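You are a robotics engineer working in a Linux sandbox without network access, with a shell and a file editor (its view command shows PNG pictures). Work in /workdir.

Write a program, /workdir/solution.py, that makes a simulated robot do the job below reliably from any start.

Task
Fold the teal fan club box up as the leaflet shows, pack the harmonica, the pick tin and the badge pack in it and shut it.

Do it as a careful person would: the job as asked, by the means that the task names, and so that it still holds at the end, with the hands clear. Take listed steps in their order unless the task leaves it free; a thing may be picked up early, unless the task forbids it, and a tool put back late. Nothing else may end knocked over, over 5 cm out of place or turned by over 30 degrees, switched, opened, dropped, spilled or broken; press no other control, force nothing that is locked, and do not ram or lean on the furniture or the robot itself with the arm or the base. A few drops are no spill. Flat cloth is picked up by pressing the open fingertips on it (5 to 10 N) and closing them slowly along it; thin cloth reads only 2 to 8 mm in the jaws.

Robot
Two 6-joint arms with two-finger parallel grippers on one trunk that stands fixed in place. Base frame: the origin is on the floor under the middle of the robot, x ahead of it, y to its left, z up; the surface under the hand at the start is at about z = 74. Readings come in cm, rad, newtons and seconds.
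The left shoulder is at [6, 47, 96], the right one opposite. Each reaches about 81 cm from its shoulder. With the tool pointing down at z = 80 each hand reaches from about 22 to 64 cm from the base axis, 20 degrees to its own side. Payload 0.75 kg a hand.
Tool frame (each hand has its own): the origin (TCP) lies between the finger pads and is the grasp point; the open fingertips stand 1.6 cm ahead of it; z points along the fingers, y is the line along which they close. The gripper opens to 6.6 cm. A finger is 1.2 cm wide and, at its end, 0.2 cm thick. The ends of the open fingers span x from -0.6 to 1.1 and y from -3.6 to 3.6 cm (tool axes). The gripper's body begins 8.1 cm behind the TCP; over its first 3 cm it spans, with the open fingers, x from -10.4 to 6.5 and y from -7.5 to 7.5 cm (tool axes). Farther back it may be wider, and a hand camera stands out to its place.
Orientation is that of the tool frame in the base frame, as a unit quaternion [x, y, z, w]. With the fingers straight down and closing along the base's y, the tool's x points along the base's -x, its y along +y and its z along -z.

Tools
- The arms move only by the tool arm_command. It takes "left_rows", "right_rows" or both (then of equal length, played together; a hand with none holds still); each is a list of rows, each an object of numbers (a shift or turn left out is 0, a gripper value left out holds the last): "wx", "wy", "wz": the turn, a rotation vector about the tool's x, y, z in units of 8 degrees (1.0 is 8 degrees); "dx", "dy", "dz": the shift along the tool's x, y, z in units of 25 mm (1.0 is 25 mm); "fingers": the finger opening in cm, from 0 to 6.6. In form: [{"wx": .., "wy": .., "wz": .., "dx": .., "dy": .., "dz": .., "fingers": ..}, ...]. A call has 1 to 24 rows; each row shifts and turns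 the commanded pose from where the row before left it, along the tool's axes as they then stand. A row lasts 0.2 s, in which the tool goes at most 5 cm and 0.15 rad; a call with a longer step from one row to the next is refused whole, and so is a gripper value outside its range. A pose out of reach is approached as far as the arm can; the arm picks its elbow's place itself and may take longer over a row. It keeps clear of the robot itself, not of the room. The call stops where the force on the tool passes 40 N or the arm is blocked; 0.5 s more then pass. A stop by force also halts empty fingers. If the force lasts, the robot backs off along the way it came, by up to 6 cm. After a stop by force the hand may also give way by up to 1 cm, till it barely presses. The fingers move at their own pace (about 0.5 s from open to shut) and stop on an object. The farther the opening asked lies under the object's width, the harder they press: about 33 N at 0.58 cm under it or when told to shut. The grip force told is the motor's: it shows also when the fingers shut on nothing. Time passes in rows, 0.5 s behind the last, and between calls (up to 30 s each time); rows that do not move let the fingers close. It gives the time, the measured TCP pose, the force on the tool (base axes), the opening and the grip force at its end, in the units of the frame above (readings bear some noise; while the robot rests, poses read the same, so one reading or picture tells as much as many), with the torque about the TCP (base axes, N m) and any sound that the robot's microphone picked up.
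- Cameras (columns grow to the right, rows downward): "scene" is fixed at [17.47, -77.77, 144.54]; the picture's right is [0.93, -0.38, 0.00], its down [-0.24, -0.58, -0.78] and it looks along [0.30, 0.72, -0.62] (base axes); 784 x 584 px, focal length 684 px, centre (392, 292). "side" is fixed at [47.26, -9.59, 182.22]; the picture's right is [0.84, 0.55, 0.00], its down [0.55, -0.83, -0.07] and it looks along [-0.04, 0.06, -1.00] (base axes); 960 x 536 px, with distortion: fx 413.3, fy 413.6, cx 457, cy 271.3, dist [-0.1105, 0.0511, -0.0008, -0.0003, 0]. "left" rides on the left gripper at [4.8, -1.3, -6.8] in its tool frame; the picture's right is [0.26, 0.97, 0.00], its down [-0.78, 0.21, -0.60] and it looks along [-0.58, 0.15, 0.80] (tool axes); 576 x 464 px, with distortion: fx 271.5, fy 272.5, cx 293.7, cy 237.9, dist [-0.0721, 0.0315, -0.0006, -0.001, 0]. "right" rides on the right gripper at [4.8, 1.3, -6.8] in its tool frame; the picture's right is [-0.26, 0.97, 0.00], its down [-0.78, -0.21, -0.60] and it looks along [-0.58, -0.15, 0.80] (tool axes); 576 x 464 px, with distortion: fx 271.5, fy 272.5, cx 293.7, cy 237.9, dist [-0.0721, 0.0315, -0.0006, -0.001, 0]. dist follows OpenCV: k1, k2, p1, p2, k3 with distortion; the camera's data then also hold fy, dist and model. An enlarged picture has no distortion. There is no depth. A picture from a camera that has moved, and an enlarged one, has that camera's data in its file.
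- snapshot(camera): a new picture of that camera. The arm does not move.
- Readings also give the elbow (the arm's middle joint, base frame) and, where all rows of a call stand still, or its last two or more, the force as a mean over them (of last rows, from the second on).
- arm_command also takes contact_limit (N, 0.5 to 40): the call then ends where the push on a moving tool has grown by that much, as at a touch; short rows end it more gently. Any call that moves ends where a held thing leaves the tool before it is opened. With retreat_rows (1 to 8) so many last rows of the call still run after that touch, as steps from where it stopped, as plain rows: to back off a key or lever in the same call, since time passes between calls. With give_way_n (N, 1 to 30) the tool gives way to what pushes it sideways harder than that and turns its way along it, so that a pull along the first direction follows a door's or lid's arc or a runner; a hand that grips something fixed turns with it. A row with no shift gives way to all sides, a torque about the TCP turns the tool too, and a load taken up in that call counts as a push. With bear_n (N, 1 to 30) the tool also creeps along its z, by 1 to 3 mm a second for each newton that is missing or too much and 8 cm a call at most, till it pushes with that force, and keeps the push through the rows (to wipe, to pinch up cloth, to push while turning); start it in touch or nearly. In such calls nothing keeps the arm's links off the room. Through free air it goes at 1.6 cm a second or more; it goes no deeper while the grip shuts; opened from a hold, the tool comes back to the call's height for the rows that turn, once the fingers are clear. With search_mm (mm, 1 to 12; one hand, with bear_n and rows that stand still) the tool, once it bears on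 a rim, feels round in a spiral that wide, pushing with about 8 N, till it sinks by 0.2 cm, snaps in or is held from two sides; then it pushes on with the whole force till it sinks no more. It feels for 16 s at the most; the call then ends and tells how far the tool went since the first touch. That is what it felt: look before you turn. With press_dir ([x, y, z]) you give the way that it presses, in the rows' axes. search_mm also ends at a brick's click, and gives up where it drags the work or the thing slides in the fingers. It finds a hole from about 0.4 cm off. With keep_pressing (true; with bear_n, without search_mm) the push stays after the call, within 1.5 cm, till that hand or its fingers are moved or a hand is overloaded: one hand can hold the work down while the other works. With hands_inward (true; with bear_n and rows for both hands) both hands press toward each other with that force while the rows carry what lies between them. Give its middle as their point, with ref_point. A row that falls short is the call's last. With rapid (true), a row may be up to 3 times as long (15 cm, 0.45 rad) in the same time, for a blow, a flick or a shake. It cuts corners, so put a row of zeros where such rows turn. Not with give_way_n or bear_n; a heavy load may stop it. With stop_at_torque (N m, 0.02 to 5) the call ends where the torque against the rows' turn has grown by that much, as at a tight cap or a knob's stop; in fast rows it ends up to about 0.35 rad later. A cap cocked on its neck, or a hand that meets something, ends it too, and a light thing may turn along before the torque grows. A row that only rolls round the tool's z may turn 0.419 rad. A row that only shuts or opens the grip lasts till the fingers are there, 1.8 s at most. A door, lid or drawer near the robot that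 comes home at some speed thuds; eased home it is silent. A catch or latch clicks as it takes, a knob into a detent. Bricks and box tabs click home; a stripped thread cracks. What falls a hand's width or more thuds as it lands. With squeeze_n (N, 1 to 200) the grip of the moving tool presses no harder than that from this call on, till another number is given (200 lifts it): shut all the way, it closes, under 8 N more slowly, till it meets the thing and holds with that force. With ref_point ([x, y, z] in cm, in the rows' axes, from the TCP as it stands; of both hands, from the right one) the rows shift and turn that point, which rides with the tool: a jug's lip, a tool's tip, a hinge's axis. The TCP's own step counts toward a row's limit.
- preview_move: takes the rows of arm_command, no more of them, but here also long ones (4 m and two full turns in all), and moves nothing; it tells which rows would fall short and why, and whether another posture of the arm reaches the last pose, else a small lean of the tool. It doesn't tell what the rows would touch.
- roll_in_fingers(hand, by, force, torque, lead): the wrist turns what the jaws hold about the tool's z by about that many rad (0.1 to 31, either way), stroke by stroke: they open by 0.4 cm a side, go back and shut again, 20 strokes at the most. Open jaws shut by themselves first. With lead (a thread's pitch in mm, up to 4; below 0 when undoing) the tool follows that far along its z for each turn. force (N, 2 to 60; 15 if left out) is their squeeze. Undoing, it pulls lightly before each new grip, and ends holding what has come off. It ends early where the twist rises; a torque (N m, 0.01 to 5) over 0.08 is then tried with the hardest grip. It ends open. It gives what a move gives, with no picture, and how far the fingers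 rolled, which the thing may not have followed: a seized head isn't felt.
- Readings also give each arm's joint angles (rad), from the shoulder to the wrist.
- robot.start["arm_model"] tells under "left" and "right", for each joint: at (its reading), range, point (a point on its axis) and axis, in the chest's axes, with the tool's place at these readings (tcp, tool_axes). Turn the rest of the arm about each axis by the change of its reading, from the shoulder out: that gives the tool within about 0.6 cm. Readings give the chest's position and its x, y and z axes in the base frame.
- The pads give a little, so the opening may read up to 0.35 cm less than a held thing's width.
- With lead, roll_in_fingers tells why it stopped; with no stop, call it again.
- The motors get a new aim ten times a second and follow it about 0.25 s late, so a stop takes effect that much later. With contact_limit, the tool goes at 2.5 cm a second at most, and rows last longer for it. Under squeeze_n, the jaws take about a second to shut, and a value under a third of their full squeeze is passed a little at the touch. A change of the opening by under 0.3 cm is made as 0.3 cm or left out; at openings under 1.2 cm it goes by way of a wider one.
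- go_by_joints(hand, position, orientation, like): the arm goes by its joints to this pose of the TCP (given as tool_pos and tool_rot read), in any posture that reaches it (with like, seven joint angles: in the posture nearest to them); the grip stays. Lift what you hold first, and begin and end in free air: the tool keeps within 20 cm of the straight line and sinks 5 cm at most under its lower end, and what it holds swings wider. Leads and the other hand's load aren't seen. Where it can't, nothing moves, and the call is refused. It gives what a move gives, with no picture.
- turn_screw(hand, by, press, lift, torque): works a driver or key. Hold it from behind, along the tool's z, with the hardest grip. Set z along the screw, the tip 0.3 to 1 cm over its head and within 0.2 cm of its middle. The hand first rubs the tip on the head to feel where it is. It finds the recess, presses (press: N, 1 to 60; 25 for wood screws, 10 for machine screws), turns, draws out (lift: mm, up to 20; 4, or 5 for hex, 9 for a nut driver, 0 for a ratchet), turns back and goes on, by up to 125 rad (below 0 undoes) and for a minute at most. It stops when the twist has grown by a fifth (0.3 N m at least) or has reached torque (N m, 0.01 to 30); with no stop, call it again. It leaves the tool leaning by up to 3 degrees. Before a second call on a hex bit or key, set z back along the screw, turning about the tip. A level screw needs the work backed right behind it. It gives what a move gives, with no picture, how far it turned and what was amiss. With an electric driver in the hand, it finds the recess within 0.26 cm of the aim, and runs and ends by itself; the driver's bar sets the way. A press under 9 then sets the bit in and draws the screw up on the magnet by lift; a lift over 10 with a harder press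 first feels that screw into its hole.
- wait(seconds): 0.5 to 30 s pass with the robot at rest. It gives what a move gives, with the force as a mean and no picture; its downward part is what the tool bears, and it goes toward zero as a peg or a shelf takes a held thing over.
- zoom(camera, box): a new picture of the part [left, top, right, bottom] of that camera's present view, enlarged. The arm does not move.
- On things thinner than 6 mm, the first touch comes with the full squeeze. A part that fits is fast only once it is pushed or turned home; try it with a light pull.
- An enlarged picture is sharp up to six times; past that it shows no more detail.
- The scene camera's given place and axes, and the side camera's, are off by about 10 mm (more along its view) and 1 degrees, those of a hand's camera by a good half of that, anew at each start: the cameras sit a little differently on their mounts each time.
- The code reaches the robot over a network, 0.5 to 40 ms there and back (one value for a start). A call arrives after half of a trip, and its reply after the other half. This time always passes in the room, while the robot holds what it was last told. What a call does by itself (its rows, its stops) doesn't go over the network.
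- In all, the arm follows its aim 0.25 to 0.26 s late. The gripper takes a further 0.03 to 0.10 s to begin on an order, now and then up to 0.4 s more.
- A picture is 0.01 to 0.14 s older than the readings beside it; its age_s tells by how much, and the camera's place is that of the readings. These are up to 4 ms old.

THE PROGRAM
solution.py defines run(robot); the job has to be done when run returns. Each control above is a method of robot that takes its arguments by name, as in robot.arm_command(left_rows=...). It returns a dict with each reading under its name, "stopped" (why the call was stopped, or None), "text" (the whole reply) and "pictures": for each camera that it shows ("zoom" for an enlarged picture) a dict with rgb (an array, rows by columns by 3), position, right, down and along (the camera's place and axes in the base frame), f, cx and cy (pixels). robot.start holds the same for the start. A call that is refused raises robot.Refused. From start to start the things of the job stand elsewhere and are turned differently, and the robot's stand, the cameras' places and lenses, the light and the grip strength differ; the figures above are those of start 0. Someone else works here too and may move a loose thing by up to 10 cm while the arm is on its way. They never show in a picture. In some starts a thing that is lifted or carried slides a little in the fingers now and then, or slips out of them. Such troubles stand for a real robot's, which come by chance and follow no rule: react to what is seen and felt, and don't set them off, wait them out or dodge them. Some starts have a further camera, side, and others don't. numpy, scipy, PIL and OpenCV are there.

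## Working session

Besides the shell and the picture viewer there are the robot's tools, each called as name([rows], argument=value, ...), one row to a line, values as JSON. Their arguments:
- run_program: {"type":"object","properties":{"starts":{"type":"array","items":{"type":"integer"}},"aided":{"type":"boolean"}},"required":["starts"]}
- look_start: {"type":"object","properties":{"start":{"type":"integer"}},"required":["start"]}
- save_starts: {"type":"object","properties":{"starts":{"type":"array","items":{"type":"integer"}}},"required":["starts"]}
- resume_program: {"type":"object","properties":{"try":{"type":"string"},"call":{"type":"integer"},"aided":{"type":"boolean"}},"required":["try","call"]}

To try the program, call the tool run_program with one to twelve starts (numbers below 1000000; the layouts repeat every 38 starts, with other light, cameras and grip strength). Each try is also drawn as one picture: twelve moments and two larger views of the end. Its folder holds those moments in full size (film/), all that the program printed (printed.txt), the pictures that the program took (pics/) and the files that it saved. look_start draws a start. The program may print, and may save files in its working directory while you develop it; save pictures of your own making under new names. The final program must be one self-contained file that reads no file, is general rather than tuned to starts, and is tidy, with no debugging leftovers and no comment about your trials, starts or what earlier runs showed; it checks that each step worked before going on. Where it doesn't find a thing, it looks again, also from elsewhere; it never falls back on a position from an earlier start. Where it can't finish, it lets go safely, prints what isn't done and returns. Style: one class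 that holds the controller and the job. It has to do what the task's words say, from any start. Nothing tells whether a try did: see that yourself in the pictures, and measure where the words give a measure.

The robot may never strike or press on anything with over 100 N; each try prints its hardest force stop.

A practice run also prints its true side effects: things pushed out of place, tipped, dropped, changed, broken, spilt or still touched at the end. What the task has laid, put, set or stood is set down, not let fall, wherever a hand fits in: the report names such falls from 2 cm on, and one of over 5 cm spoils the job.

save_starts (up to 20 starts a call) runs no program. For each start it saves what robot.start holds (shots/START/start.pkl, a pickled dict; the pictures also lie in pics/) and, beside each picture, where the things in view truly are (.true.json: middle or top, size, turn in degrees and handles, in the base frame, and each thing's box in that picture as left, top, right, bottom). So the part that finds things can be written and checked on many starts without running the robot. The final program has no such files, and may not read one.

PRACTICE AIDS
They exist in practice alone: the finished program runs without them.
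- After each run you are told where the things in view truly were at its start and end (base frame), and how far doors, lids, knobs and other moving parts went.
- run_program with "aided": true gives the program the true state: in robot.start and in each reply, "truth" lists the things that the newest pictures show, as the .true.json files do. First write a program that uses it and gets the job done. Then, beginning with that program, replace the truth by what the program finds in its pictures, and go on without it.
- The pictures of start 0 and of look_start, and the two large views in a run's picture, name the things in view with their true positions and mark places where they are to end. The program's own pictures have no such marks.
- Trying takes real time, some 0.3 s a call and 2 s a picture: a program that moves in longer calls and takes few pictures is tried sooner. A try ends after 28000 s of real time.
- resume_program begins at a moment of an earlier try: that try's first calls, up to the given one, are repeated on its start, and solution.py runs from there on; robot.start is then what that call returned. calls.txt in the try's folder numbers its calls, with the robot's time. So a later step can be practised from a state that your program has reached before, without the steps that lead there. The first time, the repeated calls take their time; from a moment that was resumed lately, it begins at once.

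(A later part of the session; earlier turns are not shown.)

```bash
cd /workdir && sed -n 640,949p src/c_job.py
```

```text
        way = [under_edge(flap) for flap in np.linspace(28, 111, 7)]
        self.move("left", [self.in_front(*point) for point in [(12.5, 4), (12.5, way[0][1])] + way], 0.8, rest=1)
        self.note("tucked", "left")
        self.move("right", [self.on_lid(90, angle) for angle in (72, 76, 80)], 0.4, rest=1)
        self.note("lid 80")
        self.move("left", [self.in_front(12, 7)], 1.0)
        self.move("right", [self.on_lid(90, 81)], 0.4, rest=1)
        self.note("lid 81")
        if self.lag("right")[2] < -0.7:
            raise Hitch("the flap did not get behind the front wall")

    def is_shut(self):
        """From high above, see that no card stands out round the box and that its lid lies level."""
        def teal_within(margin):
            corners = list(itertools.product((-8.3 - margin, 8.3 + margin), (-8.8 - margin, 8.8 + margin), (0, 5.3)))
            return covered(teal, project(picture, self.camera(picture), carry(self.box(), corners))).sum()

        for name in ("back", "flap", "near wing", "far wing"):
            self.expect(name, 90, 1)
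        self.expect("lid", 89, 4)
        self.loosen_box(0.8, 2)
        picture = self.overlook()
        teal = tealness(picture["smooth"]) > 0.12
        fits = self.correct(picture)
        self.note(f"shut? {fits} lid {self.fold('lid'):.1f} {self.doubt('lid'):.1f} out {teal_within(5) / max(1, teal_within(1)):.3f}")
        return fits and self.fold("lid") > 84 and teal_within(5) < 1.03 * teal_within(1)

    def shut(self):
        if self.fold("lid") < 30:
            self.bring(35, -10)
        for name in ("back", "lid"):
            self.expect(name, self.fold(name), 6)
        self.survey("lid", ["back", "lid"])
        self.note("lid seen")
        self.est()
        self.swing_lid()
        self.tuck_flap()
        for press in (0, 4, 8):
            self.move("right", [self.on_lid(90, 90)], 0.5, rest=1, press=press, push=(0, 2))
            self.note(f"press {press}")
            if self.lag("right")[2] > -0.45:
                break
        self.dwell()
        self.lift_off("right", 20)
        self.park("left")
        self.note("shut")
        if not self.is_shut():
            self.expect_sprung()
            raise Hitch("the lid does not stay shut")

    # ------------------------------------------------------------ the gifts

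    def spot_gift(self, name, picture, near=None):
        """Fit a gift to a picture of the left camera, anywhere below it or within 3 cm of a place."""
        pose, wood = self.camera(picture), self.wood["left"]
        if near is None:
            evidence = np.maximum(0, gift_evidence(name, from_above(picture, pose, TABLE + 2.2), wood))
            yaws, top = np.arange(0, 180, 10), gift_corners(name, np.zeros(4))[None, :4]
            below = (np.linalg.norm(MAP_XY - pose[:2, 3], axis=2) < 1.3 * (pose[2, 3] - TABLE)) & (MAP_XY[..., 0] > STAND[0])
            masks = [silhouette(top, -Z, yaw) for yaw in yaws]
            scores = np.array([silhouette_score(evidence, mask, mask) for mask in masks]) * below
            best, row, column = np.unravel_index(scores.argmax(), scores.shape)
            near = *MAP_XY[row, column], TABLE + BOARD / 2, yaws[best]
        evidence = gift_evidence(name, picture["smooth"], wood)

        def pixels(place, scale=1):
            corners = gift_corners(name, place)
            return project(picture, pose, corners + (scale - 1) * (corners - corners.mean(0)))

        def score(place):
            return covered(evidence, pixels(place)).sum() if -0.3 < place[2] - TABLE < BOARD + 0.3 else -np.inf

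        sight = near[:3] - pose[:3, 3]
        place = climb(score, near, [(1, 0, 0, 0), (0, 1, 0, 0), (*sight / sight[2], 0), (0, 0, 0, 12)])
        own, around = (covered(evidence, pixels(place, scale)) > 0 for scale in (1, 1.5))
        if in_view(picture, pixels(place)).sum() < 6 or own.mean() < 0.5 or around.sum() > 1.3 * own.sum():
            return None
        return place if covered(is_ground(picture["smooth"], wood), pixels(place, 1.5)).mean() > 0.17 else None

    def slid_by(self, name, picture):
        """How far along its length the gift in the left hand lies off the middle of the fingers."""
        evidence, camera = gift_evidence(name, picture["smooth"], self.wood["left"]), self.camera(picture)
        held = self.tool("left") @ inverse(self.gift_grasp(name, np.zeros(4), 0))

        def score(offset):
            pose = held @ about(Z, rot(Y, offset[3])) @ frame(origin=offset[:3])
            return covered(evidence, project(picture, camera, carry(pose, gift_corners(name, np.zeros(4))))).sum()

        return climb(score, np.zeros(4), np.diag((1, 0.1, 0.4, 8)))[0]

    def find_gift(self, name):
        """Look for a gift from above, from one place after another, till two views agree on it."""
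        def seen_from(x, y, spin, near=None):
            pose = frame(attitude((-12, -18 * (y < 5)), spin), (np.clip(x, 30, 44), np.clip(y, -2, 42), 98))
            if not self.reaches("left", pose):
                return None
            self.hop("left", pose, OPEN)
            return self.spot_gift(name, self.snap("left"), near)

        last = [self.gifts[name][:2] - (8, 0)] if name in self.gifts else []
        spots = last + [(36, 22), (30, -2), (42, 12), (42, 34), (30, 12), (30, 36), (38, -2), (44, 22)]
        for spot, spin in itertools.product(spots, (0, -60)):
            first = seen_from(*spot, spin)
            for turned in () if first is None else (-25, 25):
                place = seen_from(first[0] - 8, first[1], turned, first)
                if place is not None:
                    self.gifts[name] = place
                    return place
        raise Hitch(f"the {name} was not found")

    def gift_grasp(self, name, place, tilt):
        """The left hand's pose on a gift that rests at place on one of its long edges, tilted by tilt."""
        rise = GIFTS[name][0][1] / 2 * abs(polar(tilt)[1])
        return (frame(rot(Z, place[3]) @ rot(X, tilt), place[:3] + rise * Z) @ frame(rot(Y, 16) @ DOWN, 0.55 * Z)
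                @ frame(origin=(-0.25, 0, -TIP)))

    def choose_grasp(self, name, place):
        """The way round (added to its yaw) and the least tilt with which the left hand reaches a gift."""
        def stretch(turned):
            wrist = carry(self.gift_grasp(name, place + (0, 0, 0, turned), 0), (0, 0, -20))
            return abs(np.linalg.norm(wrist - self.arms["left"]["points"][1]) - 40)

        for tilt in (0, 8, -8, 16, -16, 24, -24, 32, -32):
            for turned in sorted((0, 180), key=stretch):
                grasp = self.gift_grasp(name, place + (0, 0, 0, turned), tilt)
                if all(self.reaches("left", frame(origin=height * Z) @ grasp) for height in (0, 9.2)):
                    return turned, tilt
        raise Hitch(f"the {name} is out of reach")

    def holds_gift(self):
        return self.squeeze("left") > 3 and self.width("left") > 1.3

    def hover(self, name):
        """Come to rest with the open left fingers just over a gift, following it if it is moved meanwhile."""
        place, heights = self.gifts[name], []
        for _ in range(10):
            if not heights:
                place = self.find_gift(name) if place is None else place
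                turned, tilt = self.choose_grasp(name, place)
                by_the_walls = abs(carry(inverse(self.box()), place[:3])[:2]).max() < 13
                place, heights = place + (0, 0, 0, turned), [8, 5.5] if by_the_walls else [8, 4.5, 2.7]
            place[2] = TABLE + BOARD
            self.hop("left", frame(origin=heights[0] * Z) @ self.gift_grasp(name, place, tilt), OPEN)
            if len(heights) == 1:
                self.settle("left", 0.15)
            aimed, place = place, self.spot_gift(name, self.snap("left"), place)
            self.note(f"{name} at {place}", "left")
            if place is None:
                heights = []
            elif len(heights) > 1:
                heights.pop(0)
            elif np.linalg.norm((place - aimed)[:2]) < 0.5:
                return place, tilt
        raise Hitch(f"the {name} does not lie still")

    def fetch(self, name):
        """Feel for what a gift lies on, take it across its width with the left hand and lift it over the walls."""
        def at(underside):
            return self.gift_grasp(name, np.array([*place[:2], underside, place[3]]), tilt)

        place, tilt = self.hover(name)
        self.grip("left", min(OPEN, GIFTS[name][0][1] + 1.3), 2)
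        self.move("left", [at(TABLE + BOARD + 2)], 0.8, rest=1)
        for underside in TABLE + np.array([1.7, 0.7, 0, -0.6, -1.1]):
            self.move("left", [at(underside)], 0.6, rest=1)
            if self.lag("left")[2] < -0.45 and self.load("left") > 6:
                break
        underside -= self.lag("left")[2] - 0.45
        self.note(f"felt {underside:.2f}", "left")
        if underside > TABLE + BOARD + 0.7:
            raise Hitch(f"the fingers did not get down beside the {name}")
        self.move("left", [at(underside)], 0.6, rest=1)
        self.grip("left", 0, 6, squeeze_n=22)
        self.note("gripped", "left")
        if not self.holds_gift():
            raise Hitch(f"the {name} was not gripped")
        self.fetched_at = at(underside)
        self.learnt["left"] = np.zeros((2, 6))
        self.move("left", [at(underside + 2)], 0.6)
        self.move("left", [at(TABLE + 10)], 1.5)

    def slot(self, name):
        u, v, yaw = GIFTS[name][1]
        return np.array([*carry(self.box(), (u, v, HALF)), self.state[2] + yaw])

    def packed(self, name, place):
        """Whether a gift lies in the box, clear of the wings, the flap and the places of the gifts still to come."""
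        def outline(gift, where):
            return carry(inverse(self.box()), gift_corners(gift, where))[:4, :2].astype("f4")

        own, later = outline(name, place), list(GIFTS)[list(GIFTS).index(name) + 1:]
        in_the_way = any(cv2.intersectConvexConvex(own, outline(other, self.slot(other)))[0] > 1 for other in later)
        return (own > (-7.6, -8.4)).all() and (own < (7.6, 7.2)).all() and not in_the_way

    def check_packed(self, name):
        for spot, spin, lean in (((-2, 1.5), 90, (8, -20)), ((-1, 2), 0, (0, -25)), ((0, 4), -90, (10, -12))):
            if self.reaches("left", self.place((*spot, 14), lean, spin)):
                place = self.spot_gift(name, self.inspect("left", spot, spin, lean, 14), self.slot(name))
                self.note(f"{name} lies at {place}", "left")
                if place is not None and self.packed(name, place):
                    return
        raise Hitch(f"the {name} does not lie in its place")

    def pack(self, name):
        """Carry a gift into its place in the box, set it down and see that it lies there."""
        def above(height, slid=0):
            place = self.slot(name) - (*slid * polar(self.slot(name)[3]), 0, 0)
            return frame(origin=height * Z) @ self.gift_grasp(name, place, GIFTS[name][2])

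        self.bring(35, -10)
        self.park("right")
        if self.packed(name, self.find_gift(name)):
            return
        self.fetch(name)
        self.move("left", [above(10)], 2.0, rest=1)
        self.gifts[name] = self.slot(name)
        self.look("left")
        self.move("left", [above(6.5)], rest=1)
        slid = np.clip(self.slid_by(name, self.snap("left")), -2.5, 2.5)
        self.move("left", [above(6, slid)], rest=1)
        self.settle("left", 0.15)
        self.note(f"over {slid:.2f}", "left")
        self.move("left", [above(-0.15, slid)], 0.8, rest=1, may_stop=True)
        self.note("down", "left")
        if not self.holds_gift():
            raise Hitch(f"the {name} slipped out of the fingers")
        if self.tool("left")[2, 3] > above(2.6)[2, 3]:
            raise Hitch(f"the {name} did not get down into the box")
        self.fetched_at = None
        self.grip("left", min(OPEN, self.width("left") + 0.9), 4)
        self.draw_back("left", 8)
        self.loosen_box(0.3, 1)
        self.check_packed(name)

    # ------------------------------------------------------------ the job

    def withdraw(self):
        """Let go safely and take both hands clear."""
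        if self.fetched_at is not None and self.holds_gift():
            pose, self.fetched_at = self.fetched_at, None
            self.hop("left", pose)
        self.fetched_at = None
        for hand in HANDS:
            if self.tool(hand)[2, 3] < TABLE + 24:
                if self.width(hand) > 0.1:  # empty fingers stay shut, or they could wedge themselves in a corner
                    self.grip(hand, min(OPEN, max(4.5, self.width(hand) + 1)))
                self.draw_back(hand, 7)
            self.synchronise(hand)
        for hand in HANDS:
            self.park(hand)

    def recover(self, creases):
        """Withdraw, find the box again and measure anew the folds that were being worked on."""
        self.withdraw()
        for name in creases:
            self.expect(name, self.fold(name), 18)
        pictures = [self.overlook()] + [self.snap(name) for name in self.fixed_cameras]
        self.locate_box(pictures, 18, 45)
        for picture in pictures[::-1]:
            self.correct(picture, search=False)
        self.survey("floor", [])
        for name in creases:
            if self.doubt(name) > 4:
                self.survey(SEARCHED_WITH.get(name, name), [name])
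        self.note("recovered")
        self.est()

    def plan(self):
        """The steps: what each is called, what does it, its arguments, and the creases that it works on."""
        yield "see the blank", self.study_right, (), []
        yield "fold up the sides", self.raise_sides, (), SIDES
        yield "see the box with the left hand", self.study_left, (), []
        yield "crease the inner wall", self.crease_inner_wall, (), ["inner"]
        for end in ("back", "front"):
            yield f"fold in the {end} ears", self.fold_ears, (end,), [f"{side} {end} ear" for side in SIDES]
        yield "raise the front wall", self.raise_front, (), ["front", "inner"]
        yield "lock the front wall", self.lock_front, (), ["front", "inner"]
        yield "fold the flap", self.crease_flap, (), ["flap"]
        for side in ("far", "near"):
            yield f"fold the {side} wing", self.raise_wing, (side,), [side + " wing"]
        yield "raise the back wall", self.raise_back, (), ["back", "lid"]
        for name in GIFTS:
            yield f"pack the {name}", self.pack, (name,), []
        yield "shut the lid", self.shut, (), []

    def attempt(self, title, step, arguments, creases):
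        for tries in range(5):
            try:
                if tries:
                    self.recover(creases)
                return step(*arguments)
            except (Hitch, self.robot.Refused) as hitch:
                print(f"{title}: {hitch}")
                self.note("hitch")
        raise Trouble

    def run(self):
        steps = list(self.plan())
        try:
            self.find_blank()
            while steps:
                self.attempt(*steps[0])
                steps.pop(0)
        except (Trouble, self.robot.Refused):
            print("Not done:", "; ".join(step[0] for step in steps))
        try:
            self.withdraw()
        except (Trouble, self.robot.Refused) as trouble:
            print("The hands could not be parked:", trouble)
```

```bash
cd /workdir && cat src/b_core.py
```

```text
# Layout of the estimate: box (x, y, yaw), fold angles, joint and camera-mount errors of each
# arm, errors of the fixed cameras, and the jitter of the newest picture.
BOX, FOLDS = slice(0, 3), slice(3, 17)
ERRORS = {"left": slice(17, 29), "right": slice(29, 41), "scene": slice(41, 47), "side": slice(47, 53)}
JITTER = slice(53, 59)
ARM_SPREAD = [0.015, 0.015, 0.015, 0.05, 0.05, 0.05] + [0.45] * 3 + [0.01] * 3
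FIXED_SPREAD = [1.2, 1.2, 2.0, 0.018, 0.018, 0.018]
JITTER_SPREAD = np.array([0.04] * 3 + [0.002] * 3)
CREEP = 1.5  # how far a raised fold may have moved by itself since it was last seen
JOINTS = [0, 1, 3, 4, 5, 6]
STIFFNESS = np.array([60, 240, 260, 70, 300, 30])  # of the joints, N m per rad
# Silhouette of a finger in the tool frame (y from its inner tip), as straight pieces.
FINGER_LINES = np.array([[(1.32, 1.34, -0.9), (0.8, 0.2, 1.67)], [(0.55, 0.01, 1.67), (-0.17, 0.0, 1.67)],
                         [(-0.17, 0.0, 1.67), (-1.11, 0.26, -0.9)]])


class BoxPacker:
    def __init__(self, robot):
        self.robot = robot
        self.reading = robot.start
        self.arms = {}
        for hand in HANDS:
            model = robot.start["arm_model"][hand]
            self.arms[hand] = {
                "rest": np.array(model["at"])[JOINTS],
                "range": np.array(model["range"])[JOINTS],
                "points": np.array(model["point"])[JOINTS] + robot.start["chest position"],
                "axes": np.array([unit(model["axis"][k]) for k in JOINTS]),
                "tool": frame(Rotation.from_matrix(np.transpose(model["tool_axes"])).as_matrix(),
                              np.add(model["tcp"], robot.start["chest position"]))}
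        self.mount = {hand: inverse(self.read_pose(hand)) @ read_picture(robot.start["pictures"][hand])["pose"]
                      for hand in HANDS}
        self.command = {hand: self.read_pose(hand) for hand in HANDS}
        self.aim = {hand: self.read_joints(hand) for hand in HANDS}
        self.slack = {hand: np.zeros(6) for hand in HANDS}
        self.learnt = {hand: np.zeros((2, 6)) for hand in HANDS}
        self.fixed_cameras = [name for name in ("scene", "side") if name in robot.start["pictures"]]
        self.holding = dict.fromkeys(HANDS)
        self.wood = {name: wood_colour(read_picture(data)) for name, data in robot.start["pictures"].items()}
        self.gifts = {}  # where each was last seen
        self.fetched_at = None  # the left hand's pose as it took the gift that it carries
        self.ground = 0.0  # height of a fingertip that bears on the card
        self.clicks = 0
        self.state = np.zeros(59)
        self.state[BOX] = 40, -12, 0
        self.cover = np.diag(np.square([3, 3, 4] + [0.3] * 14 + ARM_SPREAD * 2 + FIXED_SPREAD * 2 + [1] * 6))

    # ------------------------------------------------------------ kinematics

    def read_pose(self, hand):
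        return frame(Rotation.from_quat(self.reading[hand + "_tool_rot"]).as_matrix(),
                     self.reading[hand + "_tool_pos"])

    def read_joints(self, hand):
        return np.array(self.reading[hand + "_joint angles"])[JOINTS]

    def forward(self, hand, joints):
        """Tool pose and Jacobian at these joint angles."""
        arm, chain, points, axes = self.arms[hand], np.eye(4), [], []
        for point, axis, angle in zip(arm["points"], arm["axes"], joints - arm["rest"]):
            points.append(carry(chain, point))
            axes.append(chain[:3, :3] @ axis)
            chain = chain @ about(point, turn(axis * angle))
        tool = chain @ arm["tool"]
        return tool, np.hstack([np.cross(axes, tool[:3, 3] - points), axes]).T

    def solve(self, hand, pose, seed):
        """Joint angles near seed that reach pose, or None."""
        joints = seed.copy()
        for _ in range(30):
            tool, jacobian = self.forward(hand, joints)
            miss = np.r_[pose[:3, 3] - tool[:3, 3], rotvec(pose[:3, :3] @ tool[:3, :3].T)]
            if abs(miss[:3]).max() < 0.002 and abs(miss[3:]).max() < 1e-4:
                return joints
            step = np.linalg.lstsq(jacobian, miss, rcond=None)[0]
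            joints += step * min(1, 0.4 / abs(step).max())
            joints[2] = max(joints[2], 0.2)
        return None

    def joint_errors(self, hand):
        return self.state[ERRORS[hand]][:6]

    def tool(self, hand):
        """Where the tool truly is."""
        joints = self.read_joints(hand)
        return (self.forward(hand, joints + self.joint_errors(hand))[0] @ inverse(self.forward(hand, joints)[0])
                @ self.read_pose(hand))

    def posture(self, hand, pose):
        """True joint angles for pose with the elbow up and the wrist unflipped, or None if out of range."""
        arm = self.arms[hand]
        wrist = carry(pose, [0, 0, -20]) - arm["points"][1]
        home = arm["points"][4] - arm["points"][1]
        swing = np.radians(wrap(np.degrees(np.arctan2(wrist[1], wrist[0]) - np.arctan2(home[1], home[0]))))
        seed = np.array([arm["rest"][0] + swing * arm["axes"][0, 2], 0.6, 1.2, 0, 1.3, 0])
        start = self.forward(hand, seed)[0]
        seed[5] += np.radians(wrap(lean_and_spin(pose[:3, :3])[1] - lean_and_spin(start[:3, :3])[1])) \
            * np.sign(arm["axes"][5, 2])
        joints = self.solve(hand, pose, seed)
        if joints is None:
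            return None
        joints[5] = np.radians(wrap(np.degrees(joints[5])))
        return joints if self.in_range(hand, joints, 0.12) and joints[2] > 0.4 else None

    def reaches(self, hand, pose):
        return (carry(pose, BODY)[:, ::2] > STAND).any(1).all() and self.posture(hand, pose) is not None

    def in_range(self, hand, joints, margin):
        low, high = self.arms[hand]["range"].T
        return ((joints - self.joint_errors(hand) > low + margin) & (joints - self.joint_errors(hand) < high - margin)).all()

    # ------------------------------------------------------------ motion

    def hear(self, reading):
        self.reading = reading
        self.clicks += sum(line.count("click") for line in reading["text"].splitlines() if line.startswith("heard"))

    def dwell(self, seconds=8):
        """A crease takes its set while it is held."""
        self.hear(self.robot.wait(seconds=seconds))

    def play(self, rows, **options):
        """Send rows ({hand: list}) in calls of at most 24."""
        count = max(map(len, rows.values()))
        for first in range(0, count, 24):
            part = {hand + "_rows": (some + [{"dx": 0}] * (count - len(some)))[first:first + 24]
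                    for hand, some in rows.items()}
            self.hear(self.robot.arm_command(**part, **options))
            if self.reading["stopped"]:
                self.after_stop()
                return False
            for shift, angle in re.findall(r"short by ([\d.]+) cm and ([\d.]+) rad", self.reading["text"]):
                if float(shift) > 1 or float(angle) > 0.12:
                    raise Hitch("a pose was out of reach")
        return True

    def after_stop(self):
        """A stop makes both arms hold where they are: take note, and let a hand that pins the box bear on again."""
        holding, self.holding, why = self.holding, dict.fromkeys(HANDS), self.reading["stopped"]
        for hand in HANDS:
            self.aim[hand], self.slack[hand] = self.read_joints(hand), np.zeros(6)
            self.command[hand] = self.forward(hand, self.aim[hand] + self.softness(hand, self.aim[hand]).mean(0))[0]
        for hand, hold in holding.items():
            if hold:
                self.pin(hand, *hold)
        self.reading["stopped"] = why

    def rows_to(self, hand, joints):
        """Rows that take the commanded pose to these read joint angles."""
        goal, rows = self.forward(hand, joints)[0], []
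        whole = inverse(self.command[hand]) @ goal
        count = int(max(np.linalg.norm(whole[:3, 3]) / 4.9, np.linalg.norm(rotvec(whole[:3, :3])) / 0.148)) + 1
        for left in range(count, 0, -1):
            rest = inverse(self.command[hand]) @ goal
            shift, spin = rest[:3, 3] / left, rotvec(rest[:3, :3]) / left
            rows.append(dict(zip(("dx", "dy", "dz", "wx", "wy", "wz"), map(float, np.r_[shift / 2.5, np.degrees(spin) / 8]))))
            self.command[hand] = self.command[hand] @ twist(np.r_[shift, spin])
        return rows

    def stretch(self, hand, point, lean, spin, seed):
        """True joint angles near seed for a pose; out of reach, the tool leans out, the more so in free air."""
        away = unit((point - self.arms[hand]["points"][0])[:2])
        for extra in range(0, 31 if point[2] > TABLE + 9 else 5):
            joints = self.solve(hand, frame(attitude(lean + extra * away, spin), point), seed)
            if joints is not None and self.in_range(hand, joints, 0.03):
                return joints
        raise Hitch(f"the {hand} hand cannot reach {np.round(point, 1)}")

    def trace(self, hand, poses, pace):
        """True joint angles, one set a row, along straight lines through poses."""
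        joints = self.aim[hand] + self.joint_errors(hand)
        last, track = self.forward(hand, joints)[0], []
        for pose in poses:
            (lean_a, spin_a), (lean_b, spin_b) = lean_and_spin(last[:3, :3]), lean_and_spin(pose[:3, :3])
            spin = wrap(spin_b - spin_a)
            limit = self.arms[hand]["range"][5, 1]
            end = self.posture(hand, pose)
            if end is not None and abs(end[5] - joints[5] - np.radians(spin) * np.sign(self.arms[hand]["axes"][5, 2])) > limit:
                spin -= 360 * np.sign(spin)
            swing = np.radians(np.hypot(np.linalg.norm(lean_b - lean_a), spin))
            count = int(max(np.linalg.norm(pose[:3, 3] - last[:3, 3]) / pace, swing / min(0.13, 0.08 * pace))) + 1
            for share in np.arange(1, count + 1) / count:
                joints = self.stretch(hand, last[:3, 3] + share * (pose[:3, 3] - last[:3, 3]),
                                      lean_a + share * (lean_b - lean_a), spin_a + share * spin, joints)
                track.append(joints)
            last = pose
        return track

    def softness(self, hand, joints):
        """The lead that each joint needs over its aim while it turns down, and while it turns up."""
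        wrist = carry(self.forward(hand, joints)[0], [0, 0, -14]) - self.arms[hand]["points"][1]
        load = np.hypot(*wrist[:2]) / 50
        sag = np.radians([0, -1.0 * load, -0.45, 0, -0.05, 0])
        drag = np.radians([0.16, 0.35 + 0.45 * load, 0.36, 0.12, 0.18, 0.15])
        return np.array([sag - drag, sag + drag]) + self.learnt[hand]

    def rows_at(self, hand, joints, force=np.zeros(3)):
        """Rows to these read joint angles, led for friction and for a force (N, base axes) to be exerted."""
        self.aim[hand] = joints
        low, high = self.softness(hand, joints)
        lead = (low + high + self.slack[hand] * (high - low)) / 2
        lead += self.forward(hand, joints)[1][:3].T @ force / 100 / STIFFNESS
        return self.rows_to(hand, joints + lead)

    def rows_for(self, hand, poses, pace=3.0, fingers=None, force=np.zeros(3), firm=False):
        """Rows through true poses.  If firm, the shoulder's friction is never counted on to help with the force."""
        rows = []
        for joints in self.trace(hand, poses, pace):
            joints = joints - self.joint_errors(hand)
            self.slack[hand] = np.clip(self.slack[hand] + (joints - self.aim[hand]) / np.radians(0.12), -1, 1)
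            if firm:
                self.slack[hand][1] = 1
            rows += self.rows_at(hand, joints, force)
        if fingers is not None:
            rows[0]["fingers"] = float(fingers)
        return rows

    def move(self, hand, poses, pace=3.0, fingers=None, rest=0, press=0, push=(0, 0), firm=False, may_stop=False,
             **options):
        """Go through poses, bearing down with press newtons and along u, v with push."""
        self.holding[hand] = None
        for _ in range(5):
            rows = self.rows_for(hand, poses, pace, fingers, self.box()[:3, :3] @ [*push, -press], firm)
            if self.play({hand: rows + [{"dx": 0}] * rest}, **options):
                return True
            if "left the tool" not in self.reading["stopped"] or self.fetched_at is not None:
                break
            gaps = [np.linalg.norm((pose - self.tool(hand))[:3] * (10, 10, 10, 1)) for pose in poses]
            poses = poses[int(np.argmin(gaps)):]
        if not may_stop:
            raise Hitch(f"the {hand} hand was stopped")
        return False

    def pin(self, hand, pose, press):
        if not self.move(hand, [pose], 0.5, rest=1, press=press, may_stop=True):
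            press *= 0.7
            self.move(hand, [pose], 0.5, rest=1, press=press)
        self.holding[hand] = pose, press

    def lag(self, hand):
        """From the TCP to its aim, in base axes."""
        return self.forward(hand, self.aim[hand])[0][:3, 3] - self.read_pose(hand)[:3, 3]

    def settle(self, hand, tolerance=0.1):
        """In free air, work off what friction has left between the tool and its aim."""
        for _ in range(4):
            if np.linalg.norm(self.lag(hand)) < tolerance:
                break
            miss = self.aim[hand] - self.read_joints(hand)
            self.learnt[hand] += 0.8 * miss * [self.slack[hand] == -1, self.slack[hand] == 1]
            self.learnt[hand] = np.clip(self.learnt[hand], -0.02, 0.02)
            self.slack[hand] = np.where(abs(miss) > 0.001, np.sign(miss), self.slack[hand])
            self.play({hand: self.rows_at(hand, self.aim[hand]) + [{"dx": 0}]})

    def synchronise(self, hand):
        """In free air, make the robot's commanded pose a known one."""
        self.aim[hand], self.slack[hand] = self.read_joints(hand), np.zeros(6)
        self.learnt[hand] = np.zeros((2, 6))
        pose = self.forward(hand, self.aim[hand] + self.softness(hand, self.aim[hand]).mean(0))[0]
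        self.hear(self.robot.go_by_joints(hand=hand, position=pose[:3, 3].tolist(),
                                          orientation=Rotation.from_matrix(pose[:3, :3]).as_quat().tolist()))
        self.command[hand] = pose

    def grip(self, hand, opening, rows=3, **options):
        self.play({hand: [{"fingers": float(opening)}] * rows}, **options)

    def width(self, hand):
        return self.reading[hand + "_grip_width"]

    def load(self, hand):
        """The downward push that the motors tell, their friction included."""
        return self.reading[hand + "_ft_force"][2]

    def squeeze(self, hand):
        return self.reading[hand + "_grasp_force"]

    # ------------------------------------------------------------ the estimate

    def box(self, state=None):
        x, y, yaw = (self.state if state is None else state)[BOX]
        return frame(rot(Z, yaw), (x, y, TABLE + HALF))

    def fold(self, name):
        return self.state[3 + CREASES.index(name)]

    def frames(self, state=None):
        state = self.state if state is None else state
        return panel_frames(self.box(state), state[FOLDS])

    def forget(self, index, spread, value=None):
        """Widen one entry of the estimate, after something may have moved it."""
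        self.cover[index, index] += spread ** 2
        if value is not None:
            self.state[index] = value

    def expect(self, name, angle, spread):
        k = 3 + CREASES.index(name)
        self.cover[k], self.cover[:, k] = 0, 0
        self.forget(k, spread, angle)

    def doubt(self, name):
        k = 3 + CREASES.index(name)
        return np.sqrt(self.cover[k, k])

    def loosen_box(self, shift, yaw):
        for index, spread in enumerate((shift, shift, yaw)):
            self.forget(index, spread)

    def camera(self, picture, state=None):
        """Where the camera of this picture truly was."""
        state = self.state if state is None else state
        name, pose = picture["camera"], picture["pose"]
        errors = state[ERRORS[name]]
        if name in HANDS:
            joints = picture["joints"]
            pose = self.forward(name, joints + errors[:6])[0] @ inverse(self.forward(name, joints)[0]) @ pose
        return pose @ twist(errors[-6:])

    def label(self, name, data):
        picture = dict(read_picture(data), camera=name)
        if name in HANDS:
            picture["joints"] = self.read_joints(name)
        return picture

    def snap(self, name):
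        return self.label(name, self.robot.snapshot(camera=name)["pictures"][name])

    def slopes(self, picture, state, points, normals, panels):
        """Derivatives, by the state, of where points on the panels fall along the pixel normals."""
        pose = self.camera(picture, state) @ twist(state[JITTER])
        here = project(picture, pose, points)
        pull = np.column_stack([((project(picture, pose, points + 1e-3 * axis) - here) * normals).sum(1) / 1e-3
                                for axis in np.eye(3)])
        moment = np.cross(points, pull)
        slopes, frames = np.zeros((len(points), len(state))), self.frames(state)
        slopes[:, :2] = pull[:, :2]
        slopes[:, 2] = np.radians(np.cross(points - frames[0, :3, 3], pull)[:, 2])
        for k, name in enumerate(CREASES):
            point, axis = carry(frames[k + 1], PANELS[name][1]), frames[k + 1, :3, :3] @ PANELS[name][2]
            slopes[:, 3 + k] = np.radians(np.cross(points - point, pull) @ axis) * CARRIES[k, panels]
        for k in np.r_[ERRORS[picture["camera"]], JITTER]:
            nudged = state.copy()
            nudged[k] += 1e-5
            change = (self.camera(picture, nudged) @ twist(nudged[JITTER]) @ inverse(pose) - np.eye(4)) / 1e-5
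            slopes[:, k] = -pull @ change[:3, 3] - moment @ change[(2, 0, 1), (1, 2, 0)]
        return slopes

    def fit(self, picture, prior, cover, state, wanted):
        """Refine state on the wanted edges.  Gives the state and its covariance."""
        trust = np.linalg.inv(cover)
        for shrink in (1, 0.7, 0.45, 0.3, 0.18, 0.1, 0, 0):
            index, local, pixels, normals = visible_edges(
                picture, self.camera(picture, state) @ twist(state[JITTER]), self.frames(state), wanted)
            if len(index) < 12:
                return prior, cover
            panels = EDGE_PANEL[index]

            def placed(guess):
                own = self.frames(guess)[panels]
                return np.einsum("nij,nj->ni", own[:, :3, :3], local) + own[:, :3, 3]

            slopes = self.slopes(picture, state, placed(state), normals, panels)
            width = np.sqrt(np.einsum("ni,ij,nj->n", slopes, cover, slopes))
            reach = np.maximum(3.0, shrink * np.minimum(50, 2.2 * width))
            found, offset = match_outline(picture, pixels, normals, reach)
            found &= abs(offset - slopes @ (prior - state)) < 3.5 * width + 2
            if found.sum() < 12:
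                return prior, cover
            goal = pixels + offset[:, None] * normals
            for sharpness in (3, 5, 8):
                scale = np.maximum(0.7, reach / sharpness)
                pose = self.camera(picture, state) @ twist(state[JITTER])
                miss = ((project(picture, pose, placed(state)) - goal) * normals).sum(1)
                weight = found / (1 + (miss / scale) ** 2) / (2 * scale) ** 2
                total = trust + slopes.T @ (slopes * weight[:, None])
                state = state - np.linalg.solve(total, slopes.T @ (weight * miss) + trust @ (state - prior))
        return state, np.linalg.inv(total)

    def search_folds(self, picture, pose, state, group, spreads, wanted):
        """The angles of a group of creases that the picture bears out best; None if it leaves them open."""
        entries, step = np.add(group, 3), 1.0 + len(group)
        choices = np.array(list(itertools.product(*(np.arange(max(-12, middle - 3 * spread), min(130, middle + 3 * spread), step)
                                                    for middle, spread in zip(state[entries], spreads)))))
        votes, guess = -0.5 * (((choices - state[entries]) / spreads) ** 2).sum(1), state.copy()
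        for k, angles in enumerate(choices):
            guess[entries] = angles
            votes[k] += edge_votes(picture, *visible_edges(picture, pose, self.frames(guess), wanted)[2:])
        best = choices[votes.argmax()]
        rival = votes[abs(choices - best).max(1) > 9].max(initial=0)
        return best if votes.max() > max(4 * len(group) ** 2, rival + 2.5) else None

    def track(self, picture, search, heeded):
        """Fit the estimate to the edges of the heeded panels.  Gives how the picture agrees with each panel."""
        prior, cover = self.state.copy(), self.cover.copy()
        prior[JITTER], cover[JITTER], cover[:, JITTER] = 0, 0, 0
        cover[JITTER, JITTER] = np.diag(JITTER_SPREAD ** 2)
        spread = np.sqrt(np.diag(cover)[FOLDS])
        doubtful = spread > 5

        def known():
            return (heeded & ~CARRIES[doubtful].any(0))[EDGE_PANEL]

        state, new_cover = self.fit(picture, prior, cover, prior, known())
        pose = self.camera(picture, state) @ twist(state[JITTER])
        found_one = False
        for k, name in enumerate(CREASES):
            if not search or not doubtful[k] or CARRIES[:k, k + 1][doubtful[:k]].any():
                continue
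            group = [k] + [n for n in range(k + 1, len(CREASES)) if doubtful[n] and CREASES[n] == SEARCHED_WITH.get(name)]
            doubtful[group] = False
            angles = self.search_folds(picture, pose, state, group, spread[group], known() & CARRIES[k][EDGE_PANEL])
            doubtful[group] = angles is None
            if not doubtful[k]:
                state, found_one, entries = state.copy(), True, np.add(group, 3)
                state[entries] = prior[entries] = angles
                cover[entries], cover[:, entries] = 0, 0
                cover[entries, entries] = 3 ** 2
        if found_one:
            state, new_cover = self.fit(picture, prior, cover, state, known())
        self.state, self.cover = state, new_cover
        return agreement(picture, self.camera(picture) @ twist(state[JITTER]), self.frames(), known())

    def correct(self, picture, search=True):
        """Correct the estimate by a picture, allowing for a shifted box and for bent panels.  False if nothing fits."""
        for k in 3 + np.flatnonzero(CARRIES[self.state[FOLDS] > 10].any(0)[1:]):
            self.cover[k, k] = max(self.cover[k, k], CREEP ** 2)
        state, cover, outcomes = self.state, self.cover, []
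        for shift in (0, 1.2, 3):
            heeded, cost = np.ones(len(NAMES), bool), 3 * shift
            while True:
                self.state, self.cover = state.copy(), cover.copy()
                self.loosen_box(shift, 2.5 * shift)
                shown, belied = self.track(picture, search, heeded)
                against, bent = belied.sum() + cost, belied > 5 + shown
                if against < 6 + 0.3 * shown.sum() and not outcomes and heeded.all():
                    return True
                if against < 8 + 0.5 * shown.sum():
                    outcomes.append((shown.sum() - against, self.state, self.cover))
                if not bent.any() or not heeded.all():
                    break
                heeded, cost = ~bent, cost + 0.4 * belied[bent].sum()
        _, self.state, self.cover = max(outcomes, key=lambda outcome: outcome[0], default=(0, state, cover))
        return bool(outcomes)

    def sight_fingers(self, picture):
        """Correct the hand camera's mount from where the open fingers show in its picture."""
        hand = picture["camera"]
        shares = np.linspace(0.15, 0.85, 6)[:, None, None]
        way = np.tile(FINGER_LINES[:, 1] - FINGER_LINES[:, 0], (6, 1))
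        points = (FINGER_LINES[:, 0] + shares * way[:3]).reshape(-1, 3) + [0, self.reading[hand + "_grip_width"] / 2, 0]
        points, way = np.vstack([points, points * (1, -1, 1)]), np.vstack([way, way * (1, -1, 1)])
        columns = np.r_[ERRORS[hand]][6:]
        prior, trust = self.state.copy(), np.linalg.inv(self.cover)

        def pixels_of(places, errors):
            return project(picture, self.mount[hand] @ twist(errors), places)

        state = prior.copy()
        for reach in (12, 8, 5, 3, 3):
            pixels = pixels_of(points, state[columns])
            normals = (pixels_of(points + 0.01 * way, state[columns]) - pixels)[:, ::-1] * (-1, 1)
            normals *= (np.sign(points[:, 1]) / np.linalg.norm(normals, axis=1))[:, None]
            steps = np.arange(-reach - 6, reach + 6.01, 0.5)
            green = colours_at(picture, pixels[:, None] + steps[None, :, None] * normals[:, None])[..., 1]
            offset, score = best_peak(np.gradient(gaussian_filter1d(green, 1.0, axis=1), axis=1),
                                      np.roll(green, -4, 1) > 1.5 * np.roll(green, 4, 1), steps, reach)
            if (score > 1).mean() < 0.7:
                return False
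            slopes = np.zeros((len(points), len(state)))
            slopes[:, columns] = np.column_stack([((pixels_of(points, state[columns] + 1e-5 * nudge) - pixels)
                                                   * normals).sum(1) / 1e-5 for nudge in np.eye(6)])
            weight = (score > 1) / (1 + (2 * offset / reach) ** 2) / 2.5 ** 2
            total = trust + slopes.T @ (slopes * weight[:, None])
            state = state + np.linalg.solve(total, slopes.T @ (weight * offset) - trust @ (state - prior))
        self.state, self.cover = state, np.linalg.inv(total)
        return True

    def place(self, point, lean=(0, 0), spin=0, part=(0.25, 0, TIP)):
        """The TCP pose that brings a part of the tool to a point; point, lean and spin are in the box frame."""
        return self.box() @ frame(attitude(lean, spin), point) @ frame(origin=np.negative(part))

    def locate_box(self, pictures, radius, swing):
        """Find the box, folded as estimated, within radius and swing of its estimated place, the nearer the likelier."""
        corners = [carry(pose, np.column_stack([PANELS[name][3], np.zeros(len(PANELS[name][3]))]))
                   for name, pose in zip(NAMES, panel_frames(np.eye(4), self.state[FOLDS]))]
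        steady = ~(CARRIES[CREASES.index("back")] & (self.fold("back") > 10))
        gaps, turns = np.linalg.norm(MAP_XY - self.state[:2], axis=2) / radius, np.arange(-swing, swing + 1, 3)
        scores = np.where(gaps < 1, -0.35 * gaps, -np.inf) - 0.15 * abs(turns[:, None, None]) / swing
        for picture in pictures:
            pose = self.camera(picture)
            evidence = cv2.morphologyEx(teal_evidence(from_above(picture, pose, TABLE)), cv2.MORPH_CLOSE, np.ones((15, 15)))
            for score, yaw in zip(scores, self.state[2] + turns):
                view = (self.box() - pose)[:3, 3]
                score += silhouette_score(evidence, silhouette(itertools.compress(corners, steady), view, yaw),
                                          silhouette(corners, view, yaw))
        best, row, column = np.unravel_index(scores.argmax(), scores.shape)
        self.cover[BOX], self.cover[:, BOX] = 0, 0
        self.state[BOX] = *MAP_XY[row, column], self.state[2] + turns[best]
        self.loosen_box(2.5, 4)
```

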